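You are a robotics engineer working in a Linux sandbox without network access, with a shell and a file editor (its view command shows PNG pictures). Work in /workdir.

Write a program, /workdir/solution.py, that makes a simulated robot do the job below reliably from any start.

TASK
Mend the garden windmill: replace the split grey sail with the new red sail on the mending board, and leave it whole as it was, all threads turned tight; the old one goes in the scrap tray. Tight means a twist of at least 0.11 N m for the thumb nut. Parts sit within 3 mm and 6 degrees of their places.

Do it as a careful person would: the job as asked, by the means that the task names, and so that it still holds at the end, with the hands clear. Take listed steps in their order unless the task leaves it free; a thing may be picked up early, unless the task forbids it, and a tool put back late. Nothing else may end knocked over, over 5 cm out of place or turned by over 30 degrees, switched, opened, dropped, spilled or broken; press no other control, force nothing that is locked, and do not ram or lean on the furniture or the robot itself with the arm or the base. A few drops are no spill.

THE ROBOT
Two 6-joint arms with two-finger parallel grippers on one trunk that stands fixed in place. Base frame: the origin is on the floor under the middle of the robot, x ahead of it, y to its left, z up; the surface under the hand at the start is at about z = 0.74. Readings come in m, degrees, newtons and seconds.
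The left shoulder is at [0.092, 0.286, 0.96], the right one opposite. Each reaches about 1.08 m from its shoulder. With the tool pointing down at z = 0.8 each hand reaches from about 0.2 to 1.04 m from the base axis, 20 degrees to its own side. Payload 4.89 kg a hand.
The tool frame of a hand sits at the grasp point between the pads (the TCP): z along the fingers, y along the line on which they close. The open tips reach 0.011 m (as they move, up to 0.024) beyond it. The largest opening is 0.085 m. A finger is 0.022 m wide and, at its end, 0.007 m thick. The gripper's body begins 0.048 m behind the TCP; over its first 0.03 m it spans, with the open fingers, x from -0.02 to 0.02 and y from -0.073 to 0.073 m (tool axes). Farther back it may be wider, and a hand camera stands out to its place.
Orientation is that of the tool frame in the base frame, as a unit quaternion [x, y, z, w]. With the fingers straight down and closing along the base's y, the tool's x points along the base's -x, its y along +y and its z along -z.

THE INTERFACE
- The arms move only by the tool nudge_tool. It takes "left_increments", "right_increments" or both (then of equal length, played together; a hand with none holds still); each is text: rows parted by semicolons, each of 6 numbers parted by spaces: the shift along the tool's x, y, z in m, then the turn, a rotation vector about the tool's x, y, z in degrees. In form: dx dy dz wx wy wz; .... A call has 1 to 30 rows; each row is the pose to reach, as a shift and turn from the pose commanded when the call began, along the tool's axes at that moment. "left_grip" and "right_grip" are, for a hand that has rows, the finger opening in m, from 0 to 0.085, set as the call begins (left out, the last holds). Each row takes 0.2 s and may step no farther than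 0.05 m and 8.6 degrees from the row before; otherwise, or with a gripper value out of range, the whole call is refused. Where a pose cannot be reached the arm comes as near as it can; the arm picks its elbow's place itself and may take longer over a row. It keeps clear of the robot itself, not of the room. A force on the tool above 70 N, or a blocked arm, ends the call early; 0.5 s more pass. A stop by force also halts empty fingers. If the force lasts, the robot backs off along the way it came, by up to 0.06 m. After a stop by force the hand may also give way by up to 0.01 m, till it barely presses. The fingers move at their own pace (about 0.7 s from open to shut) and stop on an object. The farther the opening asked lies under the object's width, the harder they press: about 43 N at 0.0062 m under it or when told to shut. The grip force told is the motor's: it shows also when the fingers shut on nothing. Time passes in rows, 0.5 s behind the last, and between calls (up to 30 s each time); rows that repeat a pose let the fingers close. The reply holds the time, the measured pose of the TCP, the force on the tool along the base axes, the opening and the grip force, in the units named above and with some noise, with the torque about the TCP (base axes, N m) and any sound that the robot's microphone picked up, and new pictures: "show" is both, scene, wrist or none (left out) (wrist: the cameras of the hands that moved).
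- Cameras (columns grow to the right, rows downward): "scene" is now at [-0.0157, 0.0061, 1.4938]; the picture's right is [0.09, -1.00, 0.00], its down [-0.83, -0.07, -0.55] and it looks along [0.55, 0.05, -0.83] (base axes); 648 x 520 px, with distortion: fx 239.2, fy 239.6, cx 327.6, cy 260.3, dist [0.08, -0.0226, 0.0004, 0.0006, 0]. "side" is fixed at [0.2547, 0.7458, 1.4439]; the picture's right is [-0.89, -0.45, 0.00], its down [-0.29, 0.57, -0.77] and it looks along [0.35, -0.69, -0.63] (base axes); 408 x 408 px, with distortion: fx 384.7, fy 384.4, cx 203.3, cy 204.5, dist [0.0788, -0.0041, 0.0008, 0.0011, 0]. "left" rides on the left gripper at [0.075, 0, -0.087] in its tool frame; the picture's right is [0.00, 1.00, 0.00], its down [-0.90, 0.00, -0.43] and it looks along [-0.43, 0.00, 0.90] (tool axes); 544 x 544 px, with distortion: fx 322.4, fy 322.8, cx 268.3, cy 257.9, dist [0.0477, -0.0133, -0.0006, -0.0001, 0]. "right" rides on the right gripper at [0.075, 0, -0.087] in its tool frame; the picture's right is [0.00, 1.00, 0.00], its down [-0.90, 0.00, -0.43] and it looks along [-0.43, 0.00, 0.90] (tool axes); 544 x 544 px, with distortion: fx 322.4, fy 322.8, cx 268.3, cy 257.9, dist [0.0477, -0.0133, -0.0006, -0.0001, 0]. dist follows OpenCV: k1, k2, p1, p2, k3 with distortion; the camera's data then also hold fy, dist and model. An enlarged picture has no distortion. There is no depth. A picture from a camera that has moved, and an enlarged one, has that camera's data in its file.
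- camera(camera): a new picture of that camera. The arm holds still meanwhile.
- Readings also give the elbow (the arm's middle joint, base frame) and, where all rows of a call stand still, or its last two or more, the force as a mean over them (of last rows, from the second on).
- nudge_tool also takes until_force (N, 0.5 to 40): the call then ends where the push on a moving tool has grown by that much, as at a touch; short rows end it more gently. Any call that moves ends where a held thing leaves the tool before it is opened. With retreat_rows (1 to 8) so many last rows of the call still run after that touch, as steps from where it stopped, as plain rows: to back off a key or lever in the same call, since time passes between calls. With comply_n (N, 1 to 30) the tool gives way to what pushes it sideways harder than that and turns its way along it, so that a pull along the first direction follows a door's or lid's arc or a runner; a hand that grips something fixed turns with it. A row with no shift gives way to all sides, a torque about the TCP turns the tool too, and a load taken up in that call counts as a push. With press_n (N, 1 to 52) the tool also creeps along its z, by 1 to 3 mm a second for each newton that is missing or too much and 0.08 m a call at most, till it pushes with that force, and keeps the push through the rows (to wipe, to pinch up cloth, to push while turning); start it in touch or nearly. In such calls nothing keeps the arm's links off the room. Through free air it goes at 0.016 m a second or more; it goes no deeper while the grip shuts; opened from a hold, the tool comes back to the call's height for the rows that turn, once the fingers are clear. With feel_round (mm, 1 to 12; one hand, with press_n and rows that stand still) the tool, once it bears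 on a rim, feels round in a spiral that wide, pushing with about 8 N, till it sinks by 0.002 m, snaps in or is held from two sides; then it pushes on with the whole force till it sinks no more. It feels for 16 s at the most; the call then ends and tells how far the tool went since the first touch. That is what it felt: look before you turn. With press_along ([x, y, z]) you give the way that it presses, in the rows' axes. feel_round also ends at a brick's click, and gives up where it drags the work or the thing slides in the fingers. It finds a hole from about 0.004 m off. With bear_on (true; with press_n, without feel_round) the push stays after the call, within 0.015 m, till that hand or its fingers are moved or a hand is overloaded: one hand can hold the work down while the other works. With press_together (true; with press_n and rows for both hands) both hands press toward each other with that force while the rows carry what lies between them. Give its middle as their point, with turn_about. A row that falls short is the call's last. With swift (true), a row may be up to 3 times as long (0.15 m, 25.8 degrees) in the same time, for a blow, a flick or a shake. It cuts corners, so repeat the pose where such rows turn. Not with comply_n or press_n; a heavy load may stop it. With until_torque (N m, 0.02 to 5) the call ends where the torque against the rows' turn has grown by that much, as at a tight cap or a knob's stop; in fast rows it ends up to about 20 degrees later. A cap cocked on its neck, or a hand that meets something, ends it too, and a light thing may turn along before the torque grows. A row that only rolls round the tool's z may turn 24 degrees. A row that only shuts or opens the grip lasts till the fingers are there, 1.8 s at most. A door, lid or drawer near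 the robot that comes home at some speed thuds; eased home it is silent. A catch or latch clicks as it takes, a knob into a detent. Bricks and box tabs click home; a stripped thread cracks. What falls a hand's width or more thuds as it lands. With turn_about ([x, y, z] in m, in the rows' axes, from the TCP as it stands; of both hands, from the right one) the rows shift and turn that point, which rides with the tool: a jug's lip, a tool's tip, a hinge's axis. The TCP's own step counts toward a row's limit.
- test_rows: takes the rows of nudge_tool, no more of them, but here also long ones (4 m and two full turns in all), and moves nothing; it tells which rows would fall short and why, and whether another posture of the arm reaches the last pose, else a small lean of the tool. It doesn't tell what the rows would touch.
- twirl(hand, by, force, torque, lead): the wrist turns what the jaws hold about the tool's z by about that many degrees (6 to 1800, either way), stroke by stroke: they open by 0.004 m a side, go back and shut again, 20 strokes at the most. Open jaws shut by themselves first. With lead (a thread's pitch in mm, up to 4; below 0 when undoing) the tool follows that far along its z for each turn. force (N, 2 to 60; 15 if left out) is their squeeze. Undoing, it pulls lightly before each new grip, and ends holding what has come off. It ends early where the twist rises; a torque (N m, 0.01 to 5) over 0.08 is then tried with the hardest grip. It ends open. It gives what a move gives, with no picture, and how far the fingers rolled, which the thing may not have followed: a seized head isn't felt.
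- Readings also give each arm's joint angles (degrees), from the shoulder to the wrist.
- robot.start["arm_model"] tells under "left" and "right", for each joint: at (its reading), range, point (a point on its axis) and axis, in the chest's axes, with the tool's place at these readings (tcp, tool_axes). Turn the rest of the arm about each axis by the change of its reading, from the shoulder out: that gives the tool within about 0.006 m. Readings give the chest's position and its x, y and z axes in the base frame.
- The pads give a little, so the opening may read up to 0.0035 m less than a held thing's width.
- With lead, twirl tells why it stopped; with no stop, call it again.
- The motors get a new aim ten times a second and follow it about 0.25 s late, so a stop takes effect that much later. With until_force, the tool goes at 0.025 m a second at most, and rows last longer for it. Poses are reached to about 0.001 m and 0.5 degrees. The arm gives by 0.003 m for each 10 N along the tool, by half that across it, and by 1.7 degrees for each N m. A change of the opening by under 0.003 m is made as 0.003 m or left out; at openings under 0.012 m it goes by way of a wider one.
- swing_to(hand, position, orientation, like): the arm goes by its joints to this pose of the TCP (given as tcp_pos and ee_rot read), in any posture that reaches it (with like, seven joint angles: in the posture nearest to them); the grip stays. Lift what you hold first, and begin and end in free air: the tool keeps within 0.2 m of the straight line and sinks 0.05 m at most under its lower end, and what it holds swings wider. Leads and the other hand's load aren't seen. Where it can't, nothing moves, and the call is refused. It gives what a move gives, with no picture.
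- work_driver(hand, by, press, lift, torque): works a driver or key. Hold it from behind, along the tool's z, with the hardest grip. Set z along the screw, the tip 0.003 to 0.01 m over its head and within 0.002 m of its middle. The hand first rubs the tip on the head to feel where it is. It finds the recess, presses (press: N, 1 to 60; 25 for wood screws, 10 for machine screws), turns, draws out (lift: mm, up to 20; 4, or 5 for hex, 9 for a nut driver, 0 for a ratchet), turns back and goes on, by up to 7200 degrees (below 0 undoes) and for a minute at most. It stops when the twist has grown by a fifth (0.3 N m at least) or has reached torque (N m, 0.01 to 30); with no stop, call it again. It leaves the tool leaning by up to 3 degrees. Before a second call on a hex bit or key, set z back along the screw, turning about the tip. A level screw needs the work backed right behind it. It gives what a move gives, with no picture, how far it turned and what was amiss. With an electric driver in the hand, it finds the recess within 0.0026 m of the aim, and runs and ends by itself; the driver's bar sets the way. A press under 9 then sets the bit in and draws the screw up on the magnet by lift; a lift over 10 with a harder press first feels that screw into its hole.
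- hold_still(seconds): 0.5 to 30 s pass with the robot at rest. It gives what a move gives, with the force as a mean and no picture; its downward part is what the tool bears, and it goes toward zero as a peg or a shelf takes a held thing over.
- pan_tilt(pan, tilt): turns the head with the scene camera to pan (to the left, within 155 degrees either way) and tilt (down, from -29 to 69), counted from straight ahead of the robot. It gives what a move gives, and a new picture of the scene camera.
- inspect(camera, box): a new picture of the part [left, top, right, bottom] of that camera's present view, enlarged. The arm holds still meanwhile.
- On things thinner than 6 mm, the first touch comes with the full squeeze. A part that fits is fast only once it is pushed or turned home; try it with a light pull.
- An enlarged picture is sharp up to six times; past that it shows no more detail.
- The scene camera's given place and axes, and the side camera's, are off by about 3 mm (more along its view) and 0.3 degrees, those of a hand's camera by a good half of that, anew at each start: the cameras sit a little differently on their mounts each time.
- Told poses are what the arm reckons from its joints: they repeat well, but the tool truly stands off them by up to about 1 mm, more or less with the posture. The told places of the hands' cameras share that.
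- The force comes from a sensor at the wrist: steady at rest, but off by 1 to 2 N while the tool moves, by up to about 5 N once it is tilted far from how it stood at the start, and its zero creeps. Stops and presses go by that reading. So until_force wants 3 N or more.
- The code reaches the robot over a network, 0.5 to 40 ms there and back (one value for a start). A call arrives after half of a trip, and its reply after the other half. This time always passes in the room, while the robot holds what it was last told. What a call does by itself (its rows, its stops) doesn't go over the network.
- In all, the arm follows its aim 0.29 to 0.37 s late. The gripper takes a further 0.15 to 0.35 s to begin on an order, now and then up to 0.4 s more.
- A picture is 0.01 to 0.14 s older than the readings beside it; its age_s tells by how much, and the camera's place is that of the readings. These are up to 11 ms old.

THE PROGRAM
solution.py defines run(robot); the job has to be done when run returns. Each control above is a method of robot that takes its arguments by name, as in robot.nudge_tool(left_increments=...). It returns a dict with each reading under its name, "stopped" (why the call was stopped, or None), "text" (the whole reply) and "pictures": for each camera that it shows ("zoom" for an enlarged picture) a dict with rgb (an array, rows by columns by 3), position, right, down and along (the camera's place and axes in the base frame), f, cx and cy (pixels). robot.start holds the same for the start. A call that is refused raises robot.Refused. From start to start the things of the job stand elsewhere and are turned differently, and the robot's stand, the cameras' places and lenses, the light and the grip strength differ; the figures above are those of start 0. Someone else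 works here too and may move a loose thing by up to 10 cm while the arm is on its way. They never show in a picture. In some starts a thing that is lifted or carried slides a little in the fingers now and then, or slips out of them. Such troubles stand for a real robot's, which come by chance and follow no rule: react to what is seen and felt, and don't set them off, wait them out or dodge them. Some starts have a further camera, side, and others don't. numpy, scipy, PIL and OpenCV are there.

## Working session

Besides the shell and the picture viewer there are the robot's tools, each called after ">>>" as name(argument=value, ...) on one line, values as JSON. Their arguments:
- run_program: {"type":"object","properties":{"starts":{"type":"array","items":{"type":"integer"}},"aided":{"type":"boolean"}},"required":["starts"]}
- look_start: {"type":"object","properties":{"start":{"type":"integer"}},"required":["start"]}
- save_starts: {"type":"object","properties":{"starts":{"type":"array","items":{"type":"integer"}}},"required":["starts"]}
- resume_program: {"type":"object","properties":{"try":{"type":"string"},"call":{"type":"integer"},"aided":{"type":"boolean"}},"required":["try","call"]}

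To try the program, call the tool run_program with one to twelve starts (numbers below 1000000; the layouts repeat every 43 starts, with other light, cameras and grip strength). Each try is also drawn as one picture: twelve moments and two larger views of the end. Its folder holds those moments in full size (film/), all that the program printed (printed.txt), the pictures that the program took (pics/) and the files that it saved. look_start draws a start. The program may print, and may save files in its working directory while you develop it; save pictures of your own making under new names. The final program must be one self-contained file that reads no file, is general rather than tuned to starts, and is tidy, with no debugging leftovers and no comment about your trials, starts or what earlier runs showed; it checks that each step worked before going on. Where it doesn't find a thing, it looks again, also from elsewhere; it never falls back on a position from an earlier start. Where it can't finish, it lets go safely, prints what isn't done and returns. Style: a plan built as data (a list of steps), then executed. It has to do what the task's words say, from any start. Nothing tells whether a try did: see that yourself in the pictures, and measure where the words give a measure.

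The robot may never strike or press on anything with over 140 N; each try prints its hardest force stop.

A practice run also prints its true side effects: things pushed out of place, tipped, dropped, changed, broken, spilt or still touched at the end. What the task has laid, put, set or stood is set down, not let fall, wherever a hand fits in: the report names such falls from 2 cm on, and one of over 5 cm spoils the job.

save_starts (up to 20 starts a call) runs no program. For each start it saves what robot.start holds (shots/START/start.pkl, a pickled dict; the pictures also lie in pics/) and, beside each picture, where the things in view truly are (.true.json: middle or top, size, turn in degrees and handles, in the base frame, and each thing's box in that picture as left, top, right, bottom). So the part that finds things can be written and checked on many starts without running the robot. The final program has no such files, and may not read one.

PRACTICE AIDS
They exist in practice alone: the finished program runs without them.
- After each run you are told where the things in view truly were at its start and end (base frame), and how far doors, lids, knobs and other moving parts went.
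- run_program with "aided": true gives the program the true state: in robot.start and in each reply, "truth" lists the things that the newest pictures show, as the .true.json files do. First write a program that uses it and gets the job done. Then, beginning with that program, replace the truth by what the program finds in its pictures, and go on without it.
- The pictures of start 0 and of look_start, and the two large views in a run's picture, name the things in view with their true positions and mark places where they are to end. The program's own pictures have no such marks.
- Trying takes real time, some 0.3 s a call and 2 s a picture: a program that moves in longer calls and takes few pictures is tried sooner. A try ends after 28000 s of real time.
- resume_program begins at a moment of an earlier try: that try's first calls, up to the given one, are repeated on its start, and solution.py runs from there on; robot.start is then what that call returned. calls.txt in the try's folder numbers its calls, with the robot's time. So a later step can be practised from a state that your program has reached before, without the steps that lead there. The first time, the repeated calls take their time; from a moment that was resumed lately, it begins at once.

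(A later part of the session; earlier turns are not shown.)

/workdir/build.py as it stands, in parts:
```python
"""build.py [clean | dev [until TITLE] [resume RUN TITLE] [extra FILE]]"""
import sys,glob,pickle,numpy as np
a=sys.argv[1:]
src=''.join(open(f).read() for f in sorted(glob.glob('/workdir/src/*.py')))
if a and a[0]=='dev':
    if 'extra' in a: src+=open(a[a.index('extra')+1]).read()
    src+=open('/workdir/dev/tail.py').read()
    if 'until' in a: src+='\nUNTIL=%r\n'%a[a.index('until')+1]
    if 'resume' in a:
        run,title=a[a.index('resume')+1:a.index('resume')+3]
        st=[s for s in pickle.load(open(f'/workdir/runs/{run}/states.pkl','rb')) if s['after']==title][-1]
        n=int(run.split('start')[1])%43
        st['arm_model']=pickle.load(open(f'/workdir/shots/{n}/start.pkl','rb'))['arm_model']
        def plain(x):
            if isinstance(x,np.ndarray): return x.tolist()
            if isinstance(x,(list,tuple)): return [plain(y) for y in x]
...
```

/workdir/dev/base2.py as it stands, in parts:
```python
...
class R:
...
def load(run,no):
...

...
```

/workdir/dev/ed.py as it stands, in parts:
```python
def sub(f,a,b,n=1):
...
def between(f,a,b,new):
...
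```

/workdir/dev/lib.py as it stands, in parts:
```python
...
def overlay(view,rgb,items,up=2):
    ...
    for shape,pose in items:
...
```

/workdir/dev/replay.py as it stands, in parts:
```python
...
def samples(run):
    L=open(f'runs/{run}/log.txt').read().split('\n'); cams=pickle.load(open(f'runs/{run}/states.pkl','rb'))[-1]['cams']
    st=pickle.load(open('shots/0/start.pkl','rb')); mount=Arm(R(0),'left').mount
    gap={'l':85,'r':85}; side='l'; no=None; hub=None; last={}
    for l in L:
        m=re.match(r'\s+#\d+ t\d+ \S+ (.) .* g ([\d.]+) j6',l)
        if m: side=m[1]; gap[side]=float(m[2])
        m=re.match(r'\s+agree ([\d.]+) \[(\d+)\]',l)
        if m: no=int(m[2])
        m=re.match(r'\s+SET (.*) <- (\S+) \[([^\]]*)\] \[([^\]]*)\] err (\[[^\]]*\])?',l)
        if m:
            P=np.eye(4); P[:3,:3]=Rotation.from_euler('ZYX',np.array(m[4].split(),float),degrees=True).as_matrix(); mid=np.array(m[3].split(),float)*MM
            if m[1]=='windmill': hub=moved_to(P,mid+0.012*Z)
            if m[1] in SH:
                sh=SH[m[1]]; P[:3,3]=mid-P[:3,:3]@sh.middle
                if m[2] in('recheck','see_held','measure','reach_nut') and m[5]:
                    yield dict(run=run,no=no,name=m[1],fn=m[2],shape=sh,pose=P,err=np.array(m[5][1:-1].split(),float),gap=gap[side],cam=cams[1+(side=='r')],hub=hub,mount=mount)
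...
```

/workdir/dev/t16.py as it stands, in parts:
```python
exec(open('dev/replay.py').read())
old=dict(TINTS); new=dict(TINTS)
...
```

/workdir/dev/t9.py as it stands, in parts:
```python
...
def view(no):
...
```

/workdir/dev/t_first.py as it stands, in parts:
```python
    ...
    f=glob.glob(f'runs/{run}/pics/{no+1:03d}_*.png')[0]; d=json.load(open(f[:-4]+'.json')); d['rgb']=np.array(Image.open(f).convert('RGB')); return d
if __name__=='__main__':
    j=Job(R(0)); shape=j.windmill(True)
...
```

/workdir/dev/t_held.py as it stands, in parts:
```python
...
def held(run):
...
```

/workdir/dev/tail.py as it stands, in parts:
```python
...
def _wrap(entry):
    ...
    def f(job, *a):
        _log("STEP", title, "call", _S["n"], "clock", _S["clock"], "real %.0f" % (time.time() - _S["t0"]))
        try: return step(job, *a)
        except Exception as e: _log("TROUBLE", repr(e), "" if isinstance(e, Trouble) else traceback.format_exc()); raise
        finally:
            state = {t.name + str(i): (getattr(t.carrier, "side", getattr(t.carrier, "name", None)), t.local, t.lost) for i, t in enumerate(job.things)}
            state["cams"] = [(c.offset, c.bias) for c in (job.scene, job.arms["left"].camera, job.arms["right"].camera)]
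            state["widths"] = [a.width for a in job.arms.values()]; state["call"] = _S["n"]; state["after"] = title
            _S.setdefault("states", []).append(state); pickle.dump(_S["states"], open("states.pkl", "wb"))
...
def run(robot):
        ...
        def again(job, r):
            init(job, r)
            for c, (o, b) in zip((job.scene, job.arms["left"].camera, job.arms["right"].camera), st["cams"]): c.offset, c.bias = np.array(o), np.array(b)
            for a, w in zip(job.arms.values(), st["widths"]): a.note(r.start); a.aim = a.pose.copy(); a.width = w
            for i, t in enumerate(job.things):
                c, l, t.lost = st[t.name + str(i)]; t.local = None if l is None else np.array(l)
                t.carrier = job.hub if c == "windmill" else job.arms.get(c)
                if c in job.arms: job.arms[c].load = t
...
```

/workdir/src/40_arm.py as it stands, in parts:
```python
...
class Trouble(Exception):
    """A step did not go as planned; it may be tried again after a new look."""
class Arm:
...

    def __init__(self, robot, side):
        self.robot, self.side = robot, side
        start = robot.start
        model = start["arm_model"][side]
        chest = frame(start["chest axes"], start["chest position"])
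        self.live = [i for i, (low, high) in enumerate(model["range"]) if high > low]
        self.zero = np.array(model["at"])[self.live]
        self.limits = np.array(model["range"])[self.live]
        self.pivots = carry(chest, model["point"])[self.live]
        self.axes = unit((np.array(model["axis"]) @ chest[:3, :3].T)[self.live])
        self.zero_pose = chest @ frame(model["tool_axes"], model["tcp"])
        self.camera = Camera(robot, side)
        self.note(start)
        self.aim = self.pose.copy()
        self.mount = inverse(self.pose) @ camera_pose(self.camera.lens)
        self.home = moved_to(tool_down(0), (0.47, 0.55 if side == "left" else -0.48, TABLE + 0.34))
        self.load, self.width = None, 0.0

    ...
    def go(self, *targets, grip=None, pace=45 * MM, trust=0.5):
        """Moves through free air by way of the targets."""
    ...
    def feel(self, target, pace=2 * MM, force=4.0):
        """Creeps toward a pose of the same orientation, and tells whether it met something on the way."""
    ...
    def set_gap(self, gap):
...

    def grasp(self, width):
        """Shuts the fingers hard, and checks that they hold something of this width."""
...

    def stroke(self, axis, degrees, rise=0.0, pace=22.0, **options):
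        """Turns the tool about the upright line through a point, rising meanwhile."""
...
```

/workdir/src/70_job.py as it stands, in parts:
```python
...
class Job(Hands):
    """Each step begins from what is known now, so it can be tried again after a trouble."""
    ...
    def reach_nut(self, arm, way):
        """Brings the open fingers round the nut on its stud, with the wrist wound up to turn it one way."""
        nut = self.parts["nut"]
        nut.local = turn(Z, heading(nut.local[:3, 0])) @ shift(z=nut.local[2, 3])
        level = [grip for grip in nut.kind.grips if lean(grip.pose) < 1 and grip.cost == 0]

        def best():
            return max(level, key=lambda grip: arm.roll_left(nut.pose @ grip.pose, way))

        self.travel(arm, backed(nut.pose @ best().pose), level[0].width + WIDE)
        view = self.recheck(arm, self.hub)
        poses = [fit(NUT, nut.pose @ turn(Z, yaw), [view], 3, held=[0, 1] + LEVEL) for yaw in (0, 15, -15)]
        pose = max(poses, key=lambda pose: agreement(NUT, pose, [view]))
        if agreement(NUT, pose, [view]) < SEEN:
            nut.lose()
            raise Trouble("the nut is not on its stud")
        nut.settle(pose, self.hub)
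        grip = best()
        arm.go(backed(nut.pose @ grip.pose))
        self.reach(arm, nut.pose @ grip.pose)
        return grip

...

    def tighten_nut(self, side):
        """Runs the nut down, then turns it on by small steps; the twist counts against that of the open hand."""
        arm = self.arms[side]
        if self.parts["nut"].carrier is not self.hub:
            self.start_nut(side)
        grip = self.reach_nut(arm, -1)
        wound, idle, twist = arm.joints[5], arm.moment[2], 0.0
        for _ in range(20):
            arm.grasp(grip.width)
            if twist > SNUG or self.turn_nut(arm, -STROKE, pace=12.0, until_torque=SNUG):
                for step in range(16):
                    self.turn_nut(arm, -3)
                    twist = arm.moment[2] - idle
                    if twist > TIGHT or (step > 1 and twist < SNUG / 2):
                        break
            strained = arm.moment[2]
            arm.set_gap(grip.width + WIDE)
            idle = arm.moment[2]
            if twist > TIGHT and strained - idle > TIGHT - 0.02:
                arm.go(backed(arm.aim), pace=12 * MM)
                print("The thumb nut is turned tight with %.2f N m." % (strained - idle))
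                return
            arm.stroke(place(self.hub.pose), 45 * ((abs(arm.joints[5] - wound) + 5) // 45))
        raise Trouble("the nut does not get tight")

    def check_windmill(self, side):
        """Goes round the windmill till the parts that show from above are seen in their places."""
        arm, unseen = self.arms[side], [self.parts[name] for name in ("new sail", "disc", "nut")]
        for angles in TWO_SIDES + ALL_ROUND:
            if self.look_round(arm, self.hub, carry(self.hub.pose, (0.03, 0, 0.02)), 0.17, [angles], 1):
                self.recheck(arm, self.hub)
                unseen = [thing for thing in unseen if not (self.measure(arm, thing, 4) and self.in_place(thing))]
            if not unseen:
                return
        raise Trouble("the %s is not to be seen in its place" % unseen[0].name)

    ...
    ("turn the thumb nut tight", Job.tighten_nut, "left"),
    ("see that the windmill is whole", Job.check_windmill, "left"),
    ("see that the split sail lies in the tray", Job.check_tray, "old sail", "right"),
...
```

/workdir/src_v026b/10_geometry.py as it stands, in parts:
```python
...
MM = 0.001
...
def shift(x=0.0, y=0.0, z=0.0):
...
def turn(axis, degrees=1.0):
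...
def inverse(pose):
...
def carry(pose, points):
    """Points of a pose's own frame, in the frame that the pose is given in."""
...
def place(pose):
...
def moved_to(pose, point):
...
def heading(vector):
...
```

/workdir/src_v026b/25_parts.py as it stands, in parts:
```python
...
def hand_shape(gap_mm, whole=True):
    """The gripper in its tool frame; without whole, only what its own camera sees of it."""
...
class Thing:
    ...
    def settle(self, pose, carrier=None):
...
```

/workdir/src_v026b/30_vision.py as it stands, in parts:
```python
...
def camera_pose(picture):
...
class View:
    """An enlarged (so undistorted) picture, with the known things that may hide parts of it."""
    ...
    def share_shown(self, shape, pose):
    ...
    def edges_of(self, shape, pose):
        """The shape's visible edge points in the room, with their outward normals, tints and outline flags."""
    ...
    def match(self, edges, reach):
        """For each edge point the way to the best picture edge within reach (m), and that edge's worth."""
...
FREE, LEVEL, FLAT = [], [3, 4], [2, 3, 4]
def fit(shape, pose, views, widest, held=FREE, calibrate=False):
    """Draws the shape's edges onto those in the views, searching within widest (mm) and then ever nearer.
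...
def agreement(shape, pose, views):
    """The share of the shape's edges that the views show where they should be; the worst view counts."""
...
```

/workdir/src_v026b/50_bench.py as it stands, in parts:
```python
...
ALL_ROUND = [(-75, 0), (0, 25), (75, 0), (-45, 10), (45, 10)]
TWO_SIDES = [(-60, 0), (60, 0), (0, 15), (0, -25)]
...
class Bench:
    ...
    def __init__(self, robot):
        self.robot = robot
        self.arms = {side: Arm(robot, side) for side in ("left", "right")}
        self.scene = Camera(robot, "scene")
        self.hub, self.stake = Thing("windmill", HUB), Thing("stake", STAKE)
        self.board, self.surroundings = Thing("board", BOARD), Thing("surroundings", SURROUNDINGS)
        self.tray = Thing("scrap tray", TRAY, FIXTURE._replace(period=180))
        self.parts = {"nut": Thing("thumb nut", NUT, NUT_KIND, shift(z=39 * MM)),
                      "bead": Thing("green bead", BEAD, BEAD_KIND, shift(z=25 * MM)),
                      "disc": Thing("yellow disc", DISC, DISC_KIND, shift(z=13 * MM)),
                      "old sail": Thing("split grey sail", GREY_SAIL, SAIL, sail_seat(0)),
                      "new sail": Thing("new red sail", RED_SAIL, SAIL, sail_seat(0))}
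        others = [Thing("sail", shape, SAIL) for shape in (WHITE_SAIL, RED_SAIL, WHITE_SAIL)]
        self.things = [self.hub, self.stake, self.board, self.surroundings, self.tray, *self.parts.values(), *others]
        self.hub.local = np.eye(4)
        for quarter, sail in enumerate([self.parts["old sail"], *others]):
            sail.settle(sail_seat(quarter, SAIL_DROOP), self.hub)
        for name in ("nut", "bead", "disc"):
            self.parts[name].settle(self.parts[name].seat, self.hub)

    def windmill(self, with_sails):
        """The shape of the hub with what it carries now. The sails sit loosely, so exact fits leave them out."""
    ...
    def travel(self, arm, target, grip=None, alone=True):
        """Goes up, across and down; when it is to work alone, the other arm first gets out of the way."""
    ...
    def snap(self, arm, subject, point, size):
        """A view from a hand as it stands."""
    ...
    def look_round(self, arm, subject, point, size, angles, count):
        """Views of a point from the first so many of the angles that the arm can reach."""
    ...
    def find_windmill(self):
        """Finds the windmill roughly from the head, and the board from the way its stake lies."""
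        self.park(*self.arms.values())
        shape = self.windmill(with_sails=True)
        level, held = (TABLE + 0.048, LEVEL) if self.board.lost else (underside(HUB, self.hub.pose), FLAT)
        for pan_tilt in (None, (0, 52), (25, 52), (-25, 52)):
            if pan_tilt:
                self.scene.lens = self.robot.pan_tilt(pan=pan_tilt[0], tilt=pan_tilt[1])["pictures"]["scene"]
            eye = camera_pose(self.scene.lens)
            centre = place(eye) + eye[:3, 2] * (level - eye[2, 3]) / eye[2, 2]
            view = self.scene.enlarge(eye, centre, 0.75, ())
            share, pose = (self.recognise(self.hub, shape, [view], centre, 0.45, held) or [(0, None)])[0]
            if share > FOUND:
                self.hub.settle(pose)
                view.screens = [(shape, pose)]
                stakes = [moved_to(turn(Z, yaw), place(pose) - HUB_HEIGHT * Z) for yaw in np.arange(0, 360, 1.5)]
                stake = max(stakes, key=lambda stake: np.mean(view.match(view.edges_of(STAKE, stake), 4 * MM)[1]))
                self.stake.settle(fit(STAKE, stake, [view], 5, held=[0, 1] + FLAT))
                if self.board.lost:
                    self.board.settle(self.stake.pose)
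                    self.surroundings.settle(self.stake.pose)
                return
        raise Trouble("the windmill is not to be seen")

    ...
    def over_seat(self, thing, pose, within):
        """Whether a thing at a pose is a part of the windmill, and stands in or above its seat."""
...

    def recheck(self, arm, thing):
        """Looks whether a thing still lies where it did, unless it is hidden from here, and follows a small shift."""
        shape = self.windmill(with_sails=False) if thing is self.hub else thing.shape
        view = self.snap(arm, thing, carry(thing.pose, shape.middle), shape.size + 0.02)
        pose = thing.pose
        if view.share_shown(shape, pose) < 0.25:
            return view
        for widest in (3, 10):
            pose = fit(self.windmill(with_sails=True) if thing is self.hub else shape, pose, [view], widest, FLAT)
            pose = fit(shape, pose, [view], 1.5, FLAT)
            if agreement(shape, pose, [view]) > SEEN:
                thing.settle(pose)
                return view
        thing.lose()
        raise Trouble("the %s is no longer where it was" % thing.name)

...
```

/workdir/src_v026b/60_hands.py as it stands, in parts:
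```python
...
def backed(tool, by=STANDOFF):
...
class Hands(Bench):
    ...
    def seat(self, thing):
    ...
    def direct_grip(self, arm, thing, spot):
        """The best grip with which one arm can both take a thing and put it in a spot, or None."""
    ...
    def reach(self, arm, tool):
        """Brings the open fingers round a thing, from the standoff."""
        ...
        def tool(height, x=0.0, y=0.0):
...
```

```bash
cd /workdir && cat > dev/t21.py <<'E'
exec(open('dev/replay.py').read())
def hubs(run):
    L=open(f'runs/{run}/log.txt').read().split('\n'); cams=pickle.load(open(f'runs/{run}/states.pkl','rb'))[-1]['cams']
    j=Job(R(0)); mount=j.arms['left'].mount; gap={'l':85,'r':85}; side='l'; no=None; step=''; held={}; first=True
    by={t.name:t for t in j.parts.values()}
    for l in L:
        if l.startswith('STEP'): step=l[5:].split(' call')[0]
        m=re.match(r'\s+#\d+ t\d+ \S+ (.) .* g ([\d.]+) j6',l)
        if m: side=m[1]; gap[side]=float(m[2])
        m=re.match(r'\s+agree ([\d.]+) \[(\d+)\]',l)
        if m: no=int(m[2])
        m=re.match(r'\s+SET (.*) <- (\S+) \[([^\]]*)\] \[([^\]]*)\] err (\[[^\]]*\])?.* d (\[[^\]]*\])?(?: inhand \[([^\]]*)\] \[([^\]]*)\])?',l)
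        if not m or m[2]=='__init__': continue
        P=np.eye(4); P[:3,:3]=Rotation.from_euler('ZYX',np.array(m[4].split(),float),degrees=True).as_matrix(); mid=np.array(m[3].split(),float)*MM
        if m[1] in by:
            t=by[m[1]]; P[:3,3]=mid-P[:3,:3]@t.shape.middle; held.pop(t.name,None)
            if m[7]: held[t.name]=(t.shape,moved_to(turn(Y,-180)@turn(np.array(m[8].split(),float)),np.array(m[7].split(),float)*MM))
            t.settle(P,j.hub if not m[7] and j.over_seat(t,P,4*MM) else None)
        if m[1]=='windmill':
            old=j.hub.pose; j.hub.settle(moved_to(P,mid+0.012*Z))
            if m[2]=='recheck':
                pic=load(run,no); cam=cams[1+(side=='r')]; eye=camera_pose(pic); tool=shift(*cam[1])@eye@inverse(mount)
                v=View(pic,shift(*cam[1])@eye@shift(*cam[0]),[(hand_shape(round(gap[side]),False),tool)]+[(s,tool@p) for s,p in held.values()]); v.rgb=pic['rgb']
                yield j,v,old,j.hub.pose,step,no
if __name__=='__main__':
  for run in sys.argv[1:]:
    for j,v,old,new,step,no in hubs(run):
        sh=j.windmill(True); t=time.time(); ys=np.arange(-44,45,2)
        w=np.array([np.mean(v.match(v.edges_of(sh,old@turn(Z,y)),3*MM)[1]) for y in ys]); t=time.time()-t
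        true=heading((inverse(old)@new)[:3,0]); far=np.abs(ys-true)>5
        print(run,no,step[:22].ljust(22),'true %5.1f best %3d w %.2f far %.2f at %3d  shown %.2f %.1fs'%(true,ys[w.argmax()],w.max(),w[far].max(),ys[far][w[far].argmax()],v.share_shown(sh,old),t),flush=True)
E
export OMP_NUM_THREADS=1; python3 dev/t21.py 017_start64 021_start94 024_start105 2>&1 | cut -c1-150
```

```text
017_start64 20 undo the thumb nut     true  -0.0 best   0 w 0.60 far 0.38 at  -6  shown 0.79 0.7s
017_start64 78 set the green bead asi true   0.2 best   0 w 0.68 far 0.46 at  -6  shown 0.74 0.6s
017_start64 114 set the yellow disc as true  -0.1 best   0 w 0.68 far 0.43 at  -6  shown 0.73 0.6s
017_start64 137 put the split sail in  true   0.9 best   0 w 0.66 far 0.43 at   6  shown 0.61 0.5s
017_start64 172 fit the new sail       true  -0.7 best  -2 w 0.62 far 0.47 at  -6  shown 0.70 0.4s
017_start64 179 fit the new sail       true  -0.4 best   0 w 0.67 far 0.43 at  -6  shown 0.61 0.5s
017_start64 191 put the yellow disc ba true  -0.2 best   0 w 0.64 far 0.36 at  -6  shown 0.76 0.5s
017_start64 199 put the yellow disc ba true   6.8 best   6 w 0.65 far 0.38 at  12  shown 0.72 0.5s
017_start64 210 put the green bead bac true  -0.2 best   0 w 0.66 far 0.38 at   6  shown 0.78 0.6s
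017_start64 218 put the green bead bac true   0.6 best   0 w 0.67 far 0.46 at   6  shown 0.72 0.6s
017_start64 229 start the thumb nut on true  -0.1 best   0 w 0.66 far 0.43 at  -6  shown 0.73 0.6s
017_start64 244 turn the thumb nut tig true   0.0 best   0 w 0.63 far 0.37 at  -6  shown 0.81 0.7s
017_start64 290 see that the windmill  true  -0.4 best   0 w 0.61 far 0.32 at  -6  shown 0.83 0.7s
017_start64 296 see that the windmill  true   0.4 best   0 w 0.61 far 0.34 at  -6  shown 0.86 0.7s
021_start94 20 undo the thumb nut     true  -0.1 best   0 w 0.62 far 0.38 at   6  shown 0.79 0.7s
021_start94 78 set the green bead asi true   0.3 best   0 w 0.68 far 0.47 at  -6  shown 0.74 0.6s
021_start94 116 set the yellow disc as true  -0.1 best   0 w 0.68 far 0.43 at  -6  shown 0.73 0.5s
021_start94 160 put the split sail in  true   0.3 best   0 w 0.64 far 0.41 at   6  shown 0.60 0.5s
021_start94 195 fit the new sail       true  -0.0 best  -2 w 0.61 far 0.44 at  -6  shown 0.68 0.4s
021_start94 202 fit the new sail       true   0.9 best   0 w 0.65 far 0.41 at  -6  shown 0.59 0.5s
021_start94 214 put the yellow disc ba true  -1.2 best  -2 w 0.61 far 0.36 at   4  shown 0.76 0.5s
021_start94 222 put the yellow disc ba true  -2.5 best  -4 w 0.36 far 0.24 at  -8  shown 0.71 0.5s
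021_start94 254 put the green bead bac true  -0.7 best   0 w 0.67 far 0.40 at   6  shown 0.77 0.6s
021_start94 262 put the green bead bac true   0.4 best   0 w 0.68 far 0.43 at   6  shown 0.72 0.6s
021_start94 274 start the thumb nut on true  -0.6 best   0 w 0.66 far 0.43 at   6  shown 0.77 0.7s
021_start94 288 turn the thumb nut tig true  -0.3 best   0 w 0.64 far 0.39 at   6  shown 0.81 0.7s
021_start94 334 see that the windmill  true   0.3 best   0 w 0.62 far 0.31 at  -6  shown 0.85 0.7s
024_start105 20 undo the thumb nut     true  -0.4 best   0 w 0.62 far 0.39 at  -6  shown 0.81 0.7s
024_start105 78 set the green bead asi true   0.6 best   0 w 0.68 far 0.45 at  -6  shown 0.75 0.6s
024_start105 95 set the yellow disc as true  -0.1 best   0 w 0.68 far 0.44 at  -6  shown 0.74 0.6s
024_start105 139 put the split sail in  true   0.6 best   0 w 0.65 far 0.40 at  -6  shown 0.60 0.5s
024_start105 195 fit the new sail       true  -0.2 best  -2 w 0.61 far 0.45 at  -6  shown 0.68 0.4s
024_start105 202 fit the new sail       true   1.4 best   0 w 0.66 far 0.45 at  -4  shown 0.57 0.5s
024_start105 235 put the yellow disc ba true  -1.4 best  -2 w 0.62 far 0.38 at   4  shown 0.78 0.6s
024_start105 243 put the yellow disc ba true   0.5 best   0 w 0.63 far 0.39 at  -6  shown 0.74 0.6s
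024_start105 254 put the green bead bac true   0.8 best   0 w 0.64 far 0.36 at   6  shown 0.80 0.6s
024_start105 262 put the green bead bac true  -0.5 best  -2 w 0.64 far 0.43 at  -6  shown 0.74 0.6s
024_start105 273 start the thumb nut on true  -0.5 best  -2 w 0.66 far 0.44 at  -6  shown 0.74 0.7s
024_start105 287 turn the thumb nut tig true  -0.7 best   0 w 0.62 far 0.37 at  -6  shown 0.82 0.8s
024_start105 334 see that the windmill  true   0.0 best   0 w 0.61 far 0.30 at  -6  shown 0.85 0.8s
```

```bash
cd /workdir && python3 - <<'E'
exec(open('dev/ed.py').read())
sub('50_bench.py','''        self.hub.local = np.eye(4)
''','''        self.hub.local = self.first_pose = np.eye(4)
''')
sub('50_bench.py','''            self.hub.settle(pose)
            for thing in (self.stake, self.board, self.surroundings):''','''            self.hub.settle(pose)
            self.first_pose = pose
            for thing in (self.stake, self.board, self.surroundings):''')
sub('50_bench.py','''    def recheck(self, arm, thing):
''','''    def spun(self, view):
        """The hub's pose, turned on its stud to where a view shows the sails."""
        shape = self.windmill(with_sails=True)

        def worth(yaw):
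            edges = view.edges_of(shape, self.hub.pose @ turn(Z, yaw))
            return np.mean(view.match(edges, 3 * MM)[1]) - abs(yaw) / 400 if len(edges[0]) else -1

        return self.hub.pose @ turn(Z, max(range(-42, 43, 3), key=worth))

    def recheck(self, arm, thing):
''')
sub('50_bench.py','''        pose = thing.pose
        if view.share_shown(shape, pose) < 0.25:
            return view
''','''        if view.share_shown(shape, thing.pose) < 0.25:
            return view
        pose = self.spun(view) if thing is self.hub else thing.pose
''')
sub('70_job.py','''    def tighten_nut(self, side):
''','''    def slide_back(self, arm):
        """The windmill creeps in its chocks as parts go on; the gripped nut draws it back to where it lay."""
        start, creep = arm.aim, (place(self.hub.pose) - place(self.first_pose)) * (1, 1, 0)
        if 0.6 * MM < np.linalg.norm(creep) < 10 * MM:
            arm.feel(shift(*-creep) @ start, pace=1 * MM, force=6)
            self.hub.settle(shift(*place(arm.aim) - place(start)) @ self.hub.pose)

    def tighten_nut(self, side):
''')
sub('70_job.py','''        for _ in range(20):
            arm.grasp(grip.width)
''','''        for stroke in range(20):
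            arm.grasp(grip.width)
            if stroke == 0:
                self.slide_back(arm)
''')
sub('70_job.py','''    def check_windmill(self, side):
''','''    def turn_back(self, side):
        """The hub spins freely on its stud; it is turned by the new sail till it stands as it did."""
        arm, sail = self.arms[side], self.parts["new sail"]

        def askew():
            self.recheck(arm, self.hub)
            return heading((inverse(self.hub.pose) @ self.first_pose)[:3, 0])

        for _ in range(4):
            self.look_round(arm, self.hub, carry(self.hub.pose, 0.02 * Z), 0.15, TWO_SIDES + ALL_ROUND, 1)
            if abs(askew()) < 0.8:
                return
            grip = self.direct_grip(arm, sail, self.seat(sail))
            if grip is None:
                raise Trouble("there is no room to grip the %s" % sail.name)
            self.travel(arm, backed(sail.pose @ grip.pose), grip.width + grip.play)
            degrees = askew()
            self.reach(arm, sail.pose @ grip.pose)
            arm.grasp(grip.width)
            arm.stroke(place(self.hub.pose), degrees)
            self.hub.settle(self.hub.pose @ turn(Z, degrees))
            arm.set_gap(grip.width + grip.play)
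            arm.go(backed(arm.aim), pace=12 * MM)
        raise Trouble("the hub does not stay as it stood")

    def check_windmill(self, side):
''')
sub('70_job.py','''    ("see that the windmill is whole",''','''    ("turn the sails back to how they stood", Job.turn_back, "left"),
    ("see that the windmill is whole",''')
E
python3 - <<'E'
s=open('/workdir/dev/tail.py').read()
if 'first_pose' not in s:
    s=s.replace('''            state["widths"] =''','''            state["first"] = job.first_pose; state["widths"] =''').replace('''            for i, t in enumerate(job.things):
                c, l, t.lost''','''            job.first_pose = np.array(st["first"])
            for i, t in enumerate(job.things):
                c, l, t.lost''')
    open('/workdir/dev/tail.py','w').write(s)
s=open('/workdir/build.py').read()
if "'first'" not in s:
    s=s.replace('''        n=int(run''','''        st.setdefault('first',[x for x in pickle.load(open(f'/workdir/runs/{run}/states.pkl','rb')) if x['after']=='calibrate the left camera'][-1]['windmill0'][1])
        n=int(run''')
    open('/workdir/build.py','w').write(s)
E
cat > dev/t22.py <<'E'
exec(open('dev/t21.py').read().split("if __name__")[0])
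rng=np.random.default_rng(0); n=0; bad=0
for run in sys.argv[1:]:
  try:
    for j,v,old,new,step,no in hubs(run):
        for d in (0,rng.uniform(-35,35)):
            j.hub.settle(old@turn(Z,d)); j.snap=lambda *a:v
            try: j.recheck(None,j.hub); e=inverse(new)@j.hub.pose; err=(np.linalg.norm(place(e))*1e3,heading(e[:3,0]))
            except Trouble: err=(99,99)
            n+=1
            if err[0]>0.4 or abs(err[1])>0.6: bad+=1; print(run,no,step,'d %.0f'%d,np.round(err,1),flush=True)
        j.hub.settle(new)
  except Exception as e: print(run,'ERR',repr(e))
print(n,bad)
E
export OMP_NUM_THREADS=1; (timeout 560 python3 dev/t22.py 017_start47 017_start49 017_start50 017_start64 017_start69 017_start76 017_start79 017_start80 017_start81 017_start84 > /tmp/a.txt 2>&1 & timeout 560 python3 dev/t22.py 018_start103 018_start104 018_start106 018_start110 018_start113 018_start126 021_start100 021_start101 021_start84 021_start94 021_start97 > /tmp/b.txt 2>&1; wait); cat /tmp/a.txt /tmp/b.txt
```

```text
017_start49 292 see that the windmill is whole d 0 [ 0.2 -1.7]
017_start49 292 see that the windmill is whole d -8 [ 0.2 -1.7]
017_start50 197 put the yellow disc back d 0 [ 0.9 -1.5]
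017_start50 197 put the yellow disc back d 16 [ 0.9 -1.5]
017_start79 200 put the yellow disc back d 0 [0.5 0.9]
017_start79 200 put the yellow disc back d 2 [0.5 0.9]
017_start80 243 put the green bead back d 0 [ 0.1 -1. ]
017_start80 243 put the green bead back d 33 [ 0.1 -1. ]
258 8
018_start103 183 put the yellow disc back d 0 [0.5 0.2]
018_start103 183 put the yellow disc back d 16 [0.5 0.2]
018_start104 185 put the yellow disc back d 0 [ 1.4 -0. ]
018_start104 185 put the yellow disc back d -33 [ 1.4 -0. ]
018_start106 182 put the yellow disc back d 0 [ 0.7 -1. ]
018_start106 182 put the yellow disc back d 16 [ 0.7 -1. ]
018_start106 226 turn the thumb nut tight d 0 [ 0.5 -1. ]
018_start106 226 turn the thumb nut tight d 27 [ 0.5 -1. ]
018_start110 179 put the yellow disc back d 0 [0.4 0.1]
018_start110 179 put the yellow disc back d -19 [0.4 0.1]
018_start113 271 see that the windmill is whole d 0 [ 0.3 -2.8]
018_start113 271 see that the windmill is whole d -14 [ 0.3 -2.8]
018_start126 180 put the yellow disc back d 0 [ 0.9 -0.5]
018_start126 180 put the yellow disc back d -4 [ 0.9 -0.5]
018_start126 229 turn the thumb nut tight d 0 [ 0.6 -1.5]
018_start126 229 turn the thumb nut tight d 8 [ 0.6 -1.5]
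018_start126 274 see that the windmill is whole d 0 [0.5 0.2]
018_start126 274 see that the windmill is whole d 35 [0.5 0.2]
021_start100 268 turn the thumb nut tight d 0 [0.7 1.2]
021_start100 268 turn the thumb nut tight d 30 [0.7 1.1]
021_start84 254 put the yellow disc back d 0 [0.5 0. ]
021_start84 254 put the yellow disc back d 15 [0.5 0. ]
290 22
```

```bash
cd /workdir && cat > dev/t23.py <<'E'
exec(open('dev/t21.py').read().split("if __name__")[0])
C={'017_start49':[292],'017_start50':[197],'017_start80':[243],'018_start104':[185],'018_start106':[182,226],'018_start113':[271],'018_start126':[180,229],'021_start100':[268]}
ims=[]
for run,nos in C.items():
    for j,v,old,new,step,no in hubs(run):
        if no not in nos: continue
        j.snap=lambda *a:v; out=[]; res=[]
        for sp in (lambda view:j.hub.pose,None):
            j.hub.settle(old)
            if sp: j.spun=sp
            else: del j.spun
            y=heading((inverse(new)@j.spun(v))[:3,0]); y1=heading((inverse(new)@fit(j.windmill(True),j.spun(v),[v],3,FLAT))[:3,0])
            j.recheck(None,j.hub); e=inverse(new)@j.hub.pose; res.append(j.hub.pose)
            out.append('start %.1f sails %.1f -> %.1f mm %.1f deg agree %.2f/%.2f'%(y,y1,np.linalg.norm(place(e))*1e3,heading(e[:3,0]),agreement(j.windmill(False),j.hub.pose,[v]),agreement(j.windmill(True),j.hub.pose,[v])))
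        print(run,no,step[:20],' | '.join(out),flush=True); j.hub.settle(new)
        if no in(292,271,229): ims+= [overlay(v,v.rgb,[(j.windmill(True),p)],1) for p in res]
from PIL import Image
Image.fromarray(np.vstack([np.hstack([cv2.resize(i,(480,480)) for i in ims[k::2]]) for k in (0,1)])).save('pics/m.png')
E
export OMP_NUM_THREADS=1; python3 dev/t23.py
```

```text
017_start49 292 see that the windmil start 0.5 sails -0.9 -> 0.2 mm -1.7 deg agree 0.69/0.83 | start 0.5 sails -0.9 -> 0.2 mm -1.7 deg agree 0.69/0.83
017_start50 197 put the yellow disc  start -0.1 sails -0.1 -> 0.9 mm -1.5 deg agree 0.80/0.88 | start -0.1 sails -0.1 -> 0.9 mm -1.5 deg agree 0.80/0.88
017_start80 243 put the green bead b start -2.0 sails -1.9 -> 0.1 mm -1.0 deg agree 0.88/0.88 | start -2.0 sails -1.9 -> 0.1 mm -1.0 deg agree 0.88/0.88
018_start104 185 put the yellow disc  start -0.5 sails -0.3 -> 1.4 mm -0.0 deg agree 0.78/0.90 | start -0.5 sails -0.3 -> 1.4 mm -0.0 deg agree 0.78/0.90
018_start106 182 put the yellow disc  start -0.2 sails -0.3 -> 0.7 mm -1.0 deg agree 0.86/0.93 | start -0.2 sails -0.3 -> 0.7 mm -1.0 deg agree 0.86/0.93
018_start106 226 turn the thumb nut t start 0.1 sails 0.1 -> 0.5 mm -1.0 deg agree 0.91/0.89 | start 0.1 sails 0.1 -> 0.5 mm -1.0 deg agree 0.91/0.89
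018_start113 271 see that the windmil start 0.1 sails -1.3 -> 0.3 mm -2.8 deg agree 0.66/0.72 | start 0.1 sails -1.3 -> 0.3 mm -2.8 deg agree 0.66/0.72
018_start126 180 put the yellow disc  start -0.4 sails -0.4 -> 0.9 mm -0.5 deg agree 0.85/0.89 | start -0.4 sails -0.4 -> 0.9 mm -0.5 deg agree 0.85/0.89
018_start126 229 turn the thumb nut t start -1.0 sails -0.9 -> 0.6 mm -1.5 deg agree 0.85/0.89 | start -1.0 sails -0.9 -> 0.6 mm -1.5 deg agree 0.85/0.89
021_start100 268 turn the thumb nut t start 1.2 sails 1.1 -> 0.7 mm 1.2 deg agree 0.91/0.97 | start 1.2 sails 1.1 -> 0.7 mm 1.2 deg agree 0.91/0.97
```

View /workdir/pics/m.png

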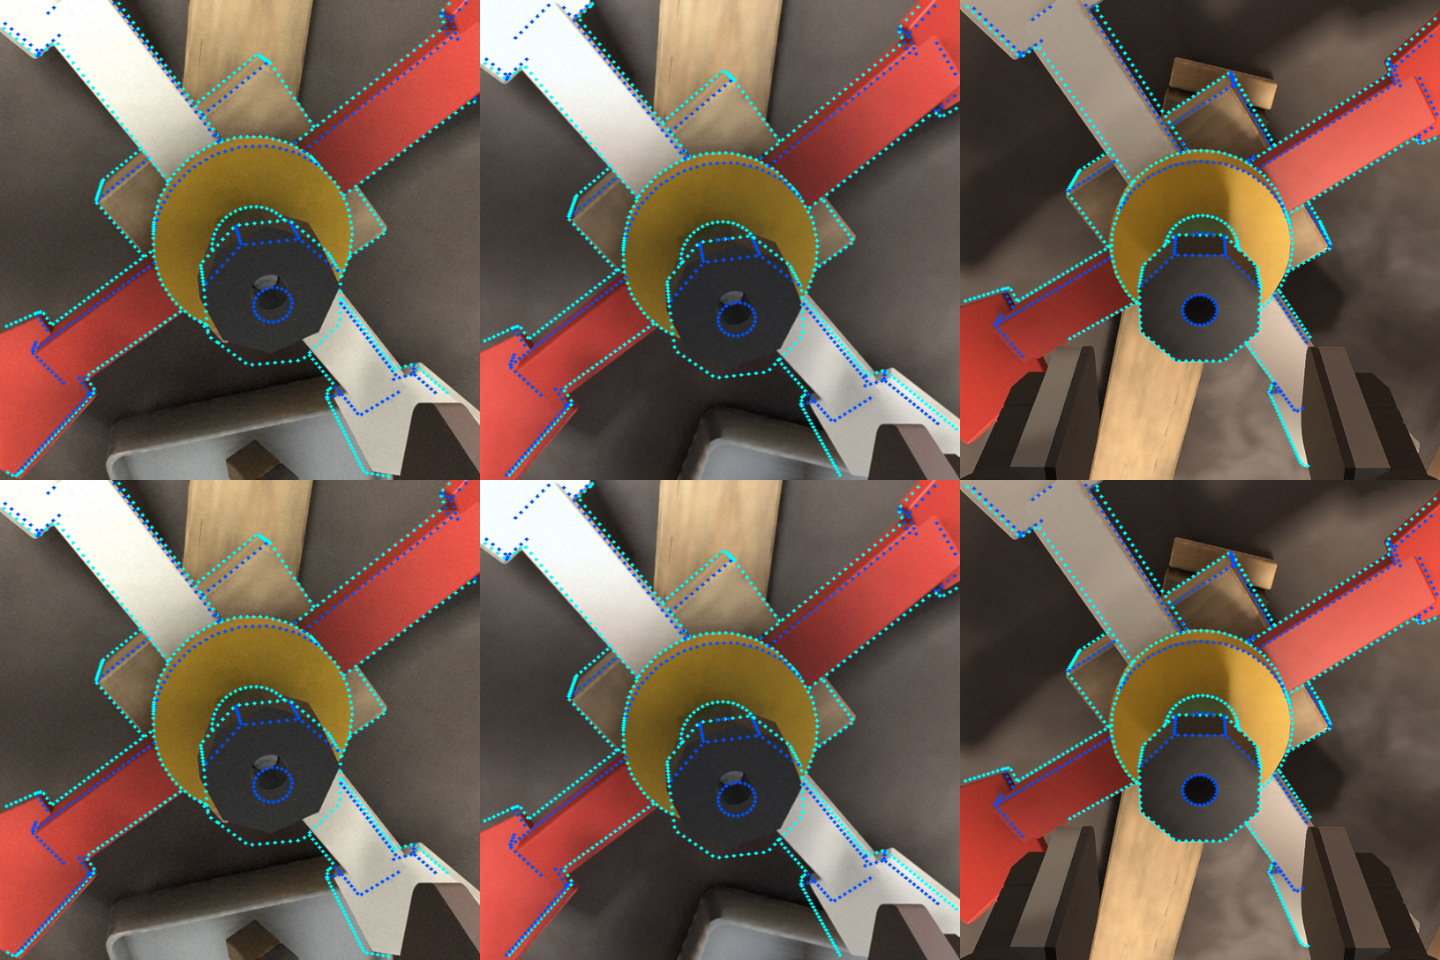

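```bash
cd /workdir && python3 - <<'E'
exec(open('dev/ed.py').read())
between('50_bench.py','    def spun(self, view):','        for widest in (3, 10):','''    def spin(self, degrees):
        """Notes that the hub has turned on its stud. The nut belongs to the stud and stays."""
        nut = self.parts["nut"]
        self.hub.settle(self.hub.pose @ turn(Z, degrees))
        if nut.carrier is self.hub:
            nut.local = turn(Z, -degrees) @ nut.local

    def seen_spin(self, view):
        """By about how many degrees a view shows the sails to have turned."""
        shape = self.windmill(with_sails=True)

        def worth(yaw):
            edges = view.edges_of(shape, self.hub.pose @ turn(Z, yaw))
            return np.mean(view.match(edges, 3 * MM)[1]) - abs(yaw) / 400 if len(edges[0]) else -1

        return max(range(-42, 43, 3), key=worth)

    def recheck(self, arm, thing):
        """Looks whether a thing still lies where it did, unless it is hidden from here, and follows a small shift."""
        shape = self.windmill(with_sails=False) if thing is self.hub else thing.shape
        view = self.snap(arm, thing, carry(thing.pose, shape.middle), shape.size + 0.02)
        if view.share_shown(shape, thing.pose) < 0.25:
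            return view
        if thing is self.hub:
            self.spin(self.seen_spin(view))
            shape = self.windmill(with_sails=False)
        pose = thing.pose
''')
sub('70_job.py','''            self.recheck(arm, self.hub)
            return heading((inverse(self.hub.pose) @ self.first_pose)[:3, 0])
''','''            view = self.recheck(arm, self.hub)
            self.hub.settle(fit(self.windmill(with_sails=True), self.hub.pose, [view], 2, held=[0, 1] + FLAT))
            return heading((inverse(self.hub.pose) @ self.first_pose)[:3, 0])
''')
sub('70_job.py','''            self.hub.settle(self.hub.pose @ turn(Z, degrees))
''','''            self.spin(degrees)
''')
E
python3 build.py dev resume 017_start64 "start the thumb nut on its thread"; cp solution.py /tmp/s64.py; python3 build.py dev resume 021_start94 "start the thumb nut on its thread"
```

```text
resume call 241
resume call 285
```

>>> resume_program(try="021_start94", call=285, aided=true)

```text
start 94: the program ran to its end; ended at 734 s after 76 calls; force stops 0; side effects: none; picture: runs/032_start94/film.png
truly, at the start (base frame, m): windmill hub middle [0.66, 0.12, 0.8], turned -45.0 degrees; white sail middle [0.71, 0.069, 0.81], turned -45.0 degrees; red sail middle [0.71, 0.17, 0.81], turned 45.0 degrees; white sail middle [0.61, 0.17, 0.81], turned 135.0 degrees; red sail middle [0.499, 0.039, 0.752], turned -90.0 degrees; yellow face disc middle [0.66, 0.12, 0.831], turned -90.0 degrees; green spacer bead middle [0.66, 0.12, 0.844], turned -90.0 degrees; thumb nut middle [0.66, 0.12, 0.86], turned -90.0 degrees; split grey sail middle [0.61, 0.069, 0.81], turned -135.0 degrees; scrap tray inside top [0.712, -0.016, 0.756], turned -23.0 degrees; windmill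 stake middle [0.66, 0.265, 0.806], turned -90.0 degrees; scrap tray middle [0.712, -0.016, 0.766], turned -23.0 degrees; mending board middle [0.67, 0.12, 0.758], turned -90.0 degrees
truly, at the end (base frame, m): windmill hub middle [0.66, 0.12, 0.8], turned -45.0 degrees; white sail middle [0.71, 0.069, 0.81], turned -45.0 degrees; red sail middle [0.71, 0.17, 0.81], turned 45.0 degrees; white sail middle [0.61, 0.17, 0.81], turned 135.0 degrees; red sail middle [0.61, 0.069, 0.81], turned -135.0 degrees; yellow face disc middle [0.66, 0.12, 0.831], turned -116.0 degrees; green spacer bead middle [0.66, 0.12, 0.844], turned -112.0 degrees; thumb nut middle [0.66, 0.12, 0.86], turned -132.0 degrees; split grey sail middle [0.711, -0.016, 0.765], turned 157.0 degrees; scrap tray inside top [0.712, -0.016, 0.756], turned -23.0 degrees; purple t-shirt middle [0.615, -0.426, 0.766], its own corners (two of the hem, then the upper outer ends) [[0.527, -0.379, 0.742], [0.643, -0.497, 0.742], [0.662, -0.475, 0.756], [0.593, -0.352, 0.741]], the middle of its top edge [0.722, -0.491, 0.748], 20% lying open; yellow duster middle [0.603, -0.715, 0.757], its own corners [[0.62, -0.717, 0.741], [0.581, -0.818, 0.747], [0.624, -0.767, 0.782], [0.643, -0.609, 0.741]], 29% lying open
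The thumb nut is turned tight with 0.19 N m.
The windmill is mended.
```

```bash
cd /workdir && L=$(ls -d runs/*start94 | tail -1)/log.txt; sed -n '/STEP turn the thumb/,+18p' $L | cut -c1-170; echo ...; sed -n '/STEP turn the sails/,/STEP see that the split/p' $L | cut -c1-170
```

```text
STEP turn the thumb nut tight call 288 clock 0.0 real 454
  #289 t557 nudge l r30 {'grip': 0.0416} p [659.8 122.6 929.5] f [-0.6 -0.2 -1.1] mz 0.0 g 42.0 j6 121.5  
  #290 t559 nudge l r7 {'grip': 0.0416} p [659.7 122.5 929.6] f [-0.4  0.  -1.3] mz 0.0 g 42.0 j6 159.8  
    SET windmill <- spin [659.76 122.49 799.77] [-138.3    0.     0. ] err [ 0.76  0.49 -0.23] d [0. 0. 0.] 
     agree 0.94 [291] <- recheck
    SET windmill <- recheck [659.82 122.49 799.77] [-138.6    0.     0. ] err [ 0.82  0.49 -0.23] d [ 0.06  0.   -0.  ] 
     agree 1.00 [291] <- <lambda>
     agree 1.00 [291] <- <lambda>
     agree 1.00 [291] <- <lambda>
     agree 1.00 [291] <- reach_nut
    SET thumb nut <- reach_nut [659.82 122.49 865.73] [-102.9   -0.     0. ] err [-0.18 -0.51 -0.27] d [ 0.    0.   -0.04] 
  #292 t561 nudge l r2  p [659.8 122.5 929.6] f [-0.3  0.1 -1.2] mz 0.0 g 42.0 j6 159.8  
  #293 t562 nudge l r3  p [659.7 122.6 906.4] f [-0.2  0.1 -0.5] mz 0.02 g 42.0 j6 159.8  
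  #294 t564 nudge l r6 {'until_force': 6} p [659.8 122.5 885.1] f [-0.5 -0.5 -0.5] mz 0.01 g 42.0 j6 159.3  
  #295 t566 nudge l r3 {'grip': 0.0231} p [659.8 122.5 885.1] f [-0.4  -0.24 -0.46] mz 0.01 g 29.7 j6 159.3  
  #296 t568 nudge l r3 {'until_force': 6} p [659.8 120.2 885. ] f [ 0.2  1.3 -0.5] mz 0.01 g 29.7 j6 159.5  
    SET windmill <- slide_back [659.9  119.83 799.77] [-138.6    0.     0. ] err [-0.1  -0.17 -0.23] d [ 0.08 -2.66  0.  ] 
  #297 t576 nudge l r20 {'until_torque': 0.06} p [659.7 120.  884.2] f [-0.3  0.2 -0.5] mz 0.03 g 29.7 j6 -65.2  
  #298 t578 nudge l r3 {'grip': 0.0416} p [659.7 120.  884.2] f [-0.25  0.01 -0.71] mz 0.01 g 42.0 j6 -65.3  
...
STEP turn the sails back to how they stood call 335 clock 690.5 real 636
  #336 t696 nudge l r23 {'grip': 0.085} p [659.3 126.5 916.4] f [-0.2  0.  -1.2] mz 0.01 g 85.1 j6 -71.8  
    SET windmill <- spin [659.9  119.83 799.77] [-138.6    0.     0. ] err [-0.1   0.83 -0.23] d [0. 0. 0.] 
     agree 0.91 [338] <- recheck
    SET windmill <- recheck [660.22 119.3  799.77] [-138.4   -0.     0. ] err [ 0.22  0.3  -0.23] d [ 0.32 -0.53  0.  ] 
    SET windmill <- askew [660.22 119.3  799.77] [-138.5   -0.     0. ] err [ 0.22  0.3  -0.23] d [-0. -0.  0.] 
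  #339 t702 nudge l r21 {'grip': 0.03} p [621.4  85.2 881.7] f [-0.2 -0.3 -1.2] mz 0.02 g 30.5 j6 61.3  
    SET windmill <- spin [660.22 119.3  799.77] [-138.5   -0.     0. ] err [ 0.22  0.3  -0.23] d [0. 0. 0.] 
     agree 0.98 [340] <- recheck
    SET windmill <- recheck [659.94 119.14 799.77] [-138.4   -0.     0. ] err [-0.06  0.14 -0.23] d [-0.28 -0.15  0.  ] 
    SET windmill <- askew [659.94 119.14 799.77] [-138.4   -0.     0. ] err [-0.06  0.14 -0.23] d [-0. -0. -0.] 
  #341 t705 nudge l r3  p [621.4  85.1 858. ] f [ 0.  -0.3 -1.5] mz 0.01 g 30.5 j6 61.7  
  #342 t707 nudge l r6 {'until_force': 6} p [622.6  85.6 836.2] f [-0.4 -0.3 -1.1] mz 0.01 g 30.5 j6 61.7  
  #343 t709 nudge l r3 {'grip': 0.0115} p [622.6  85.6 836.3] f [-0.24 -0.44 -0.96] mz 0.02 g 17.9 j6 61.2  
  #344 t710 nudge l r2  p [624.8  83.8 836.5] f [ 0.1  0.2 -1.1] mz 0.01 g 17.9 j6 64.8  
    SET windmill <- spin [659.94 119.14 799.77] [-135.   -0.    0.] err [-0.06 -0.86 -0.23] d [0. 0. 0.] 
  #345 t712 nudge l r3 {'grip': 0.03} p [624.8  83.7 836.6] f [-0.02  0.05 -1.33] mz 0.0 g 30.0 j6 64.8  
  #346 t714 nudge l r7  p [623.4  82.9 881. ] f [-0.1 -0.3 -1.5] mz 0.01 g 30.0 j6 64.9  
  #347 t719 nudge l r21 {'grip': 0.085} p [659.4 125.4 916.1] f [ 0.1  0.3 -1.5] mz 0.01 g 85.1 j6 -71.9  
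    SET windmill <- spin [659.94 119.14 799.77] [-135.   -0.    0.] err [-0.06 -0.86 -0.23] d [0. 0. 0.] 
     agree 0.89 [349] <- recheck
    SET windmill <- recheck [659.88 119.51 799.77] [-135.2   -0.     0. ] err [-0.12 -0.49 -0.23] d [-0.06  0.36  0.  ] 
    SET windmill <- askew [659.88 119.51 799.77] [-134.9   -0.     0. ] err [-0.12 -0.49 -0.23] d [ 0. -0.  0.] 
STEP see that the windmill is whole call 349 clock 718.9 real 664
  #350 t721 nudge l r2 {'grip': 0.085} p [638.9 107.6 921.3] f [ 0.8 -0.1 -1.6] mz 0.0 g 85.1 j6 -72.4  
    SET windmill <- spin [659.88 119.51 799.77] [-134.9   -0.     0. ] err [-0.12 -0.49 -0.23] d [0. 0. 0.] 
     agree 0.88 [352] <- recheck
    SET windmill <- recheck [659.84 119.44 799.77] [-134.9   -0.     0. ] err [-0.16 -0.56 -0.23] d [-0.05 -0.07  0.  ] 
     agree 1.00 [353] <- measure
    SET new red sail <- measure [610.04  69.55 811.36] [-135.2    2.5   -0.1] err [0.04 0.55 1.36] d [0.31 0.02 1.16] 
     agree 0.90 [354] <- measure
    SET yellow disc <- measure [660.04 119.62 830.91] [-134.1    0.2    0.1] err [ 0.04 -0.38 -0.09] d [0.23 0.19 0.14] 
     agree 0.90 [355] <- measure
    SET thumb nut <- measure [659.8  119.37 859.47] [-176.7   -0.     0. ] err [-0.2  -0.63 -0.53] d [-0.04 -0.07  0.24] 
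STEP see that the split sail lies in the tray call 355 clock 721.0 real 671
```

```bash
cd /workdir && python3 build.py && python3 dev/names.py && cp solution.py solution_v033.py && diff solution_v029.py solution.py | grep -c '^[<>]'; python3 -c "
print([(n,n%43) for n in (390,391,393,397,399,403,404,408,410,413,416,428)])"
```

```text
unused ['run']
unused methods set()
unknown self. set()
long [] lines 1822
65
[(390, 3), (391, 4), (393, 6), (397, 10), (399, 12), (403, 16), (404, 17), (408, 21), (410, 23), (413, 26), (416, 29), (428, 41)]
```

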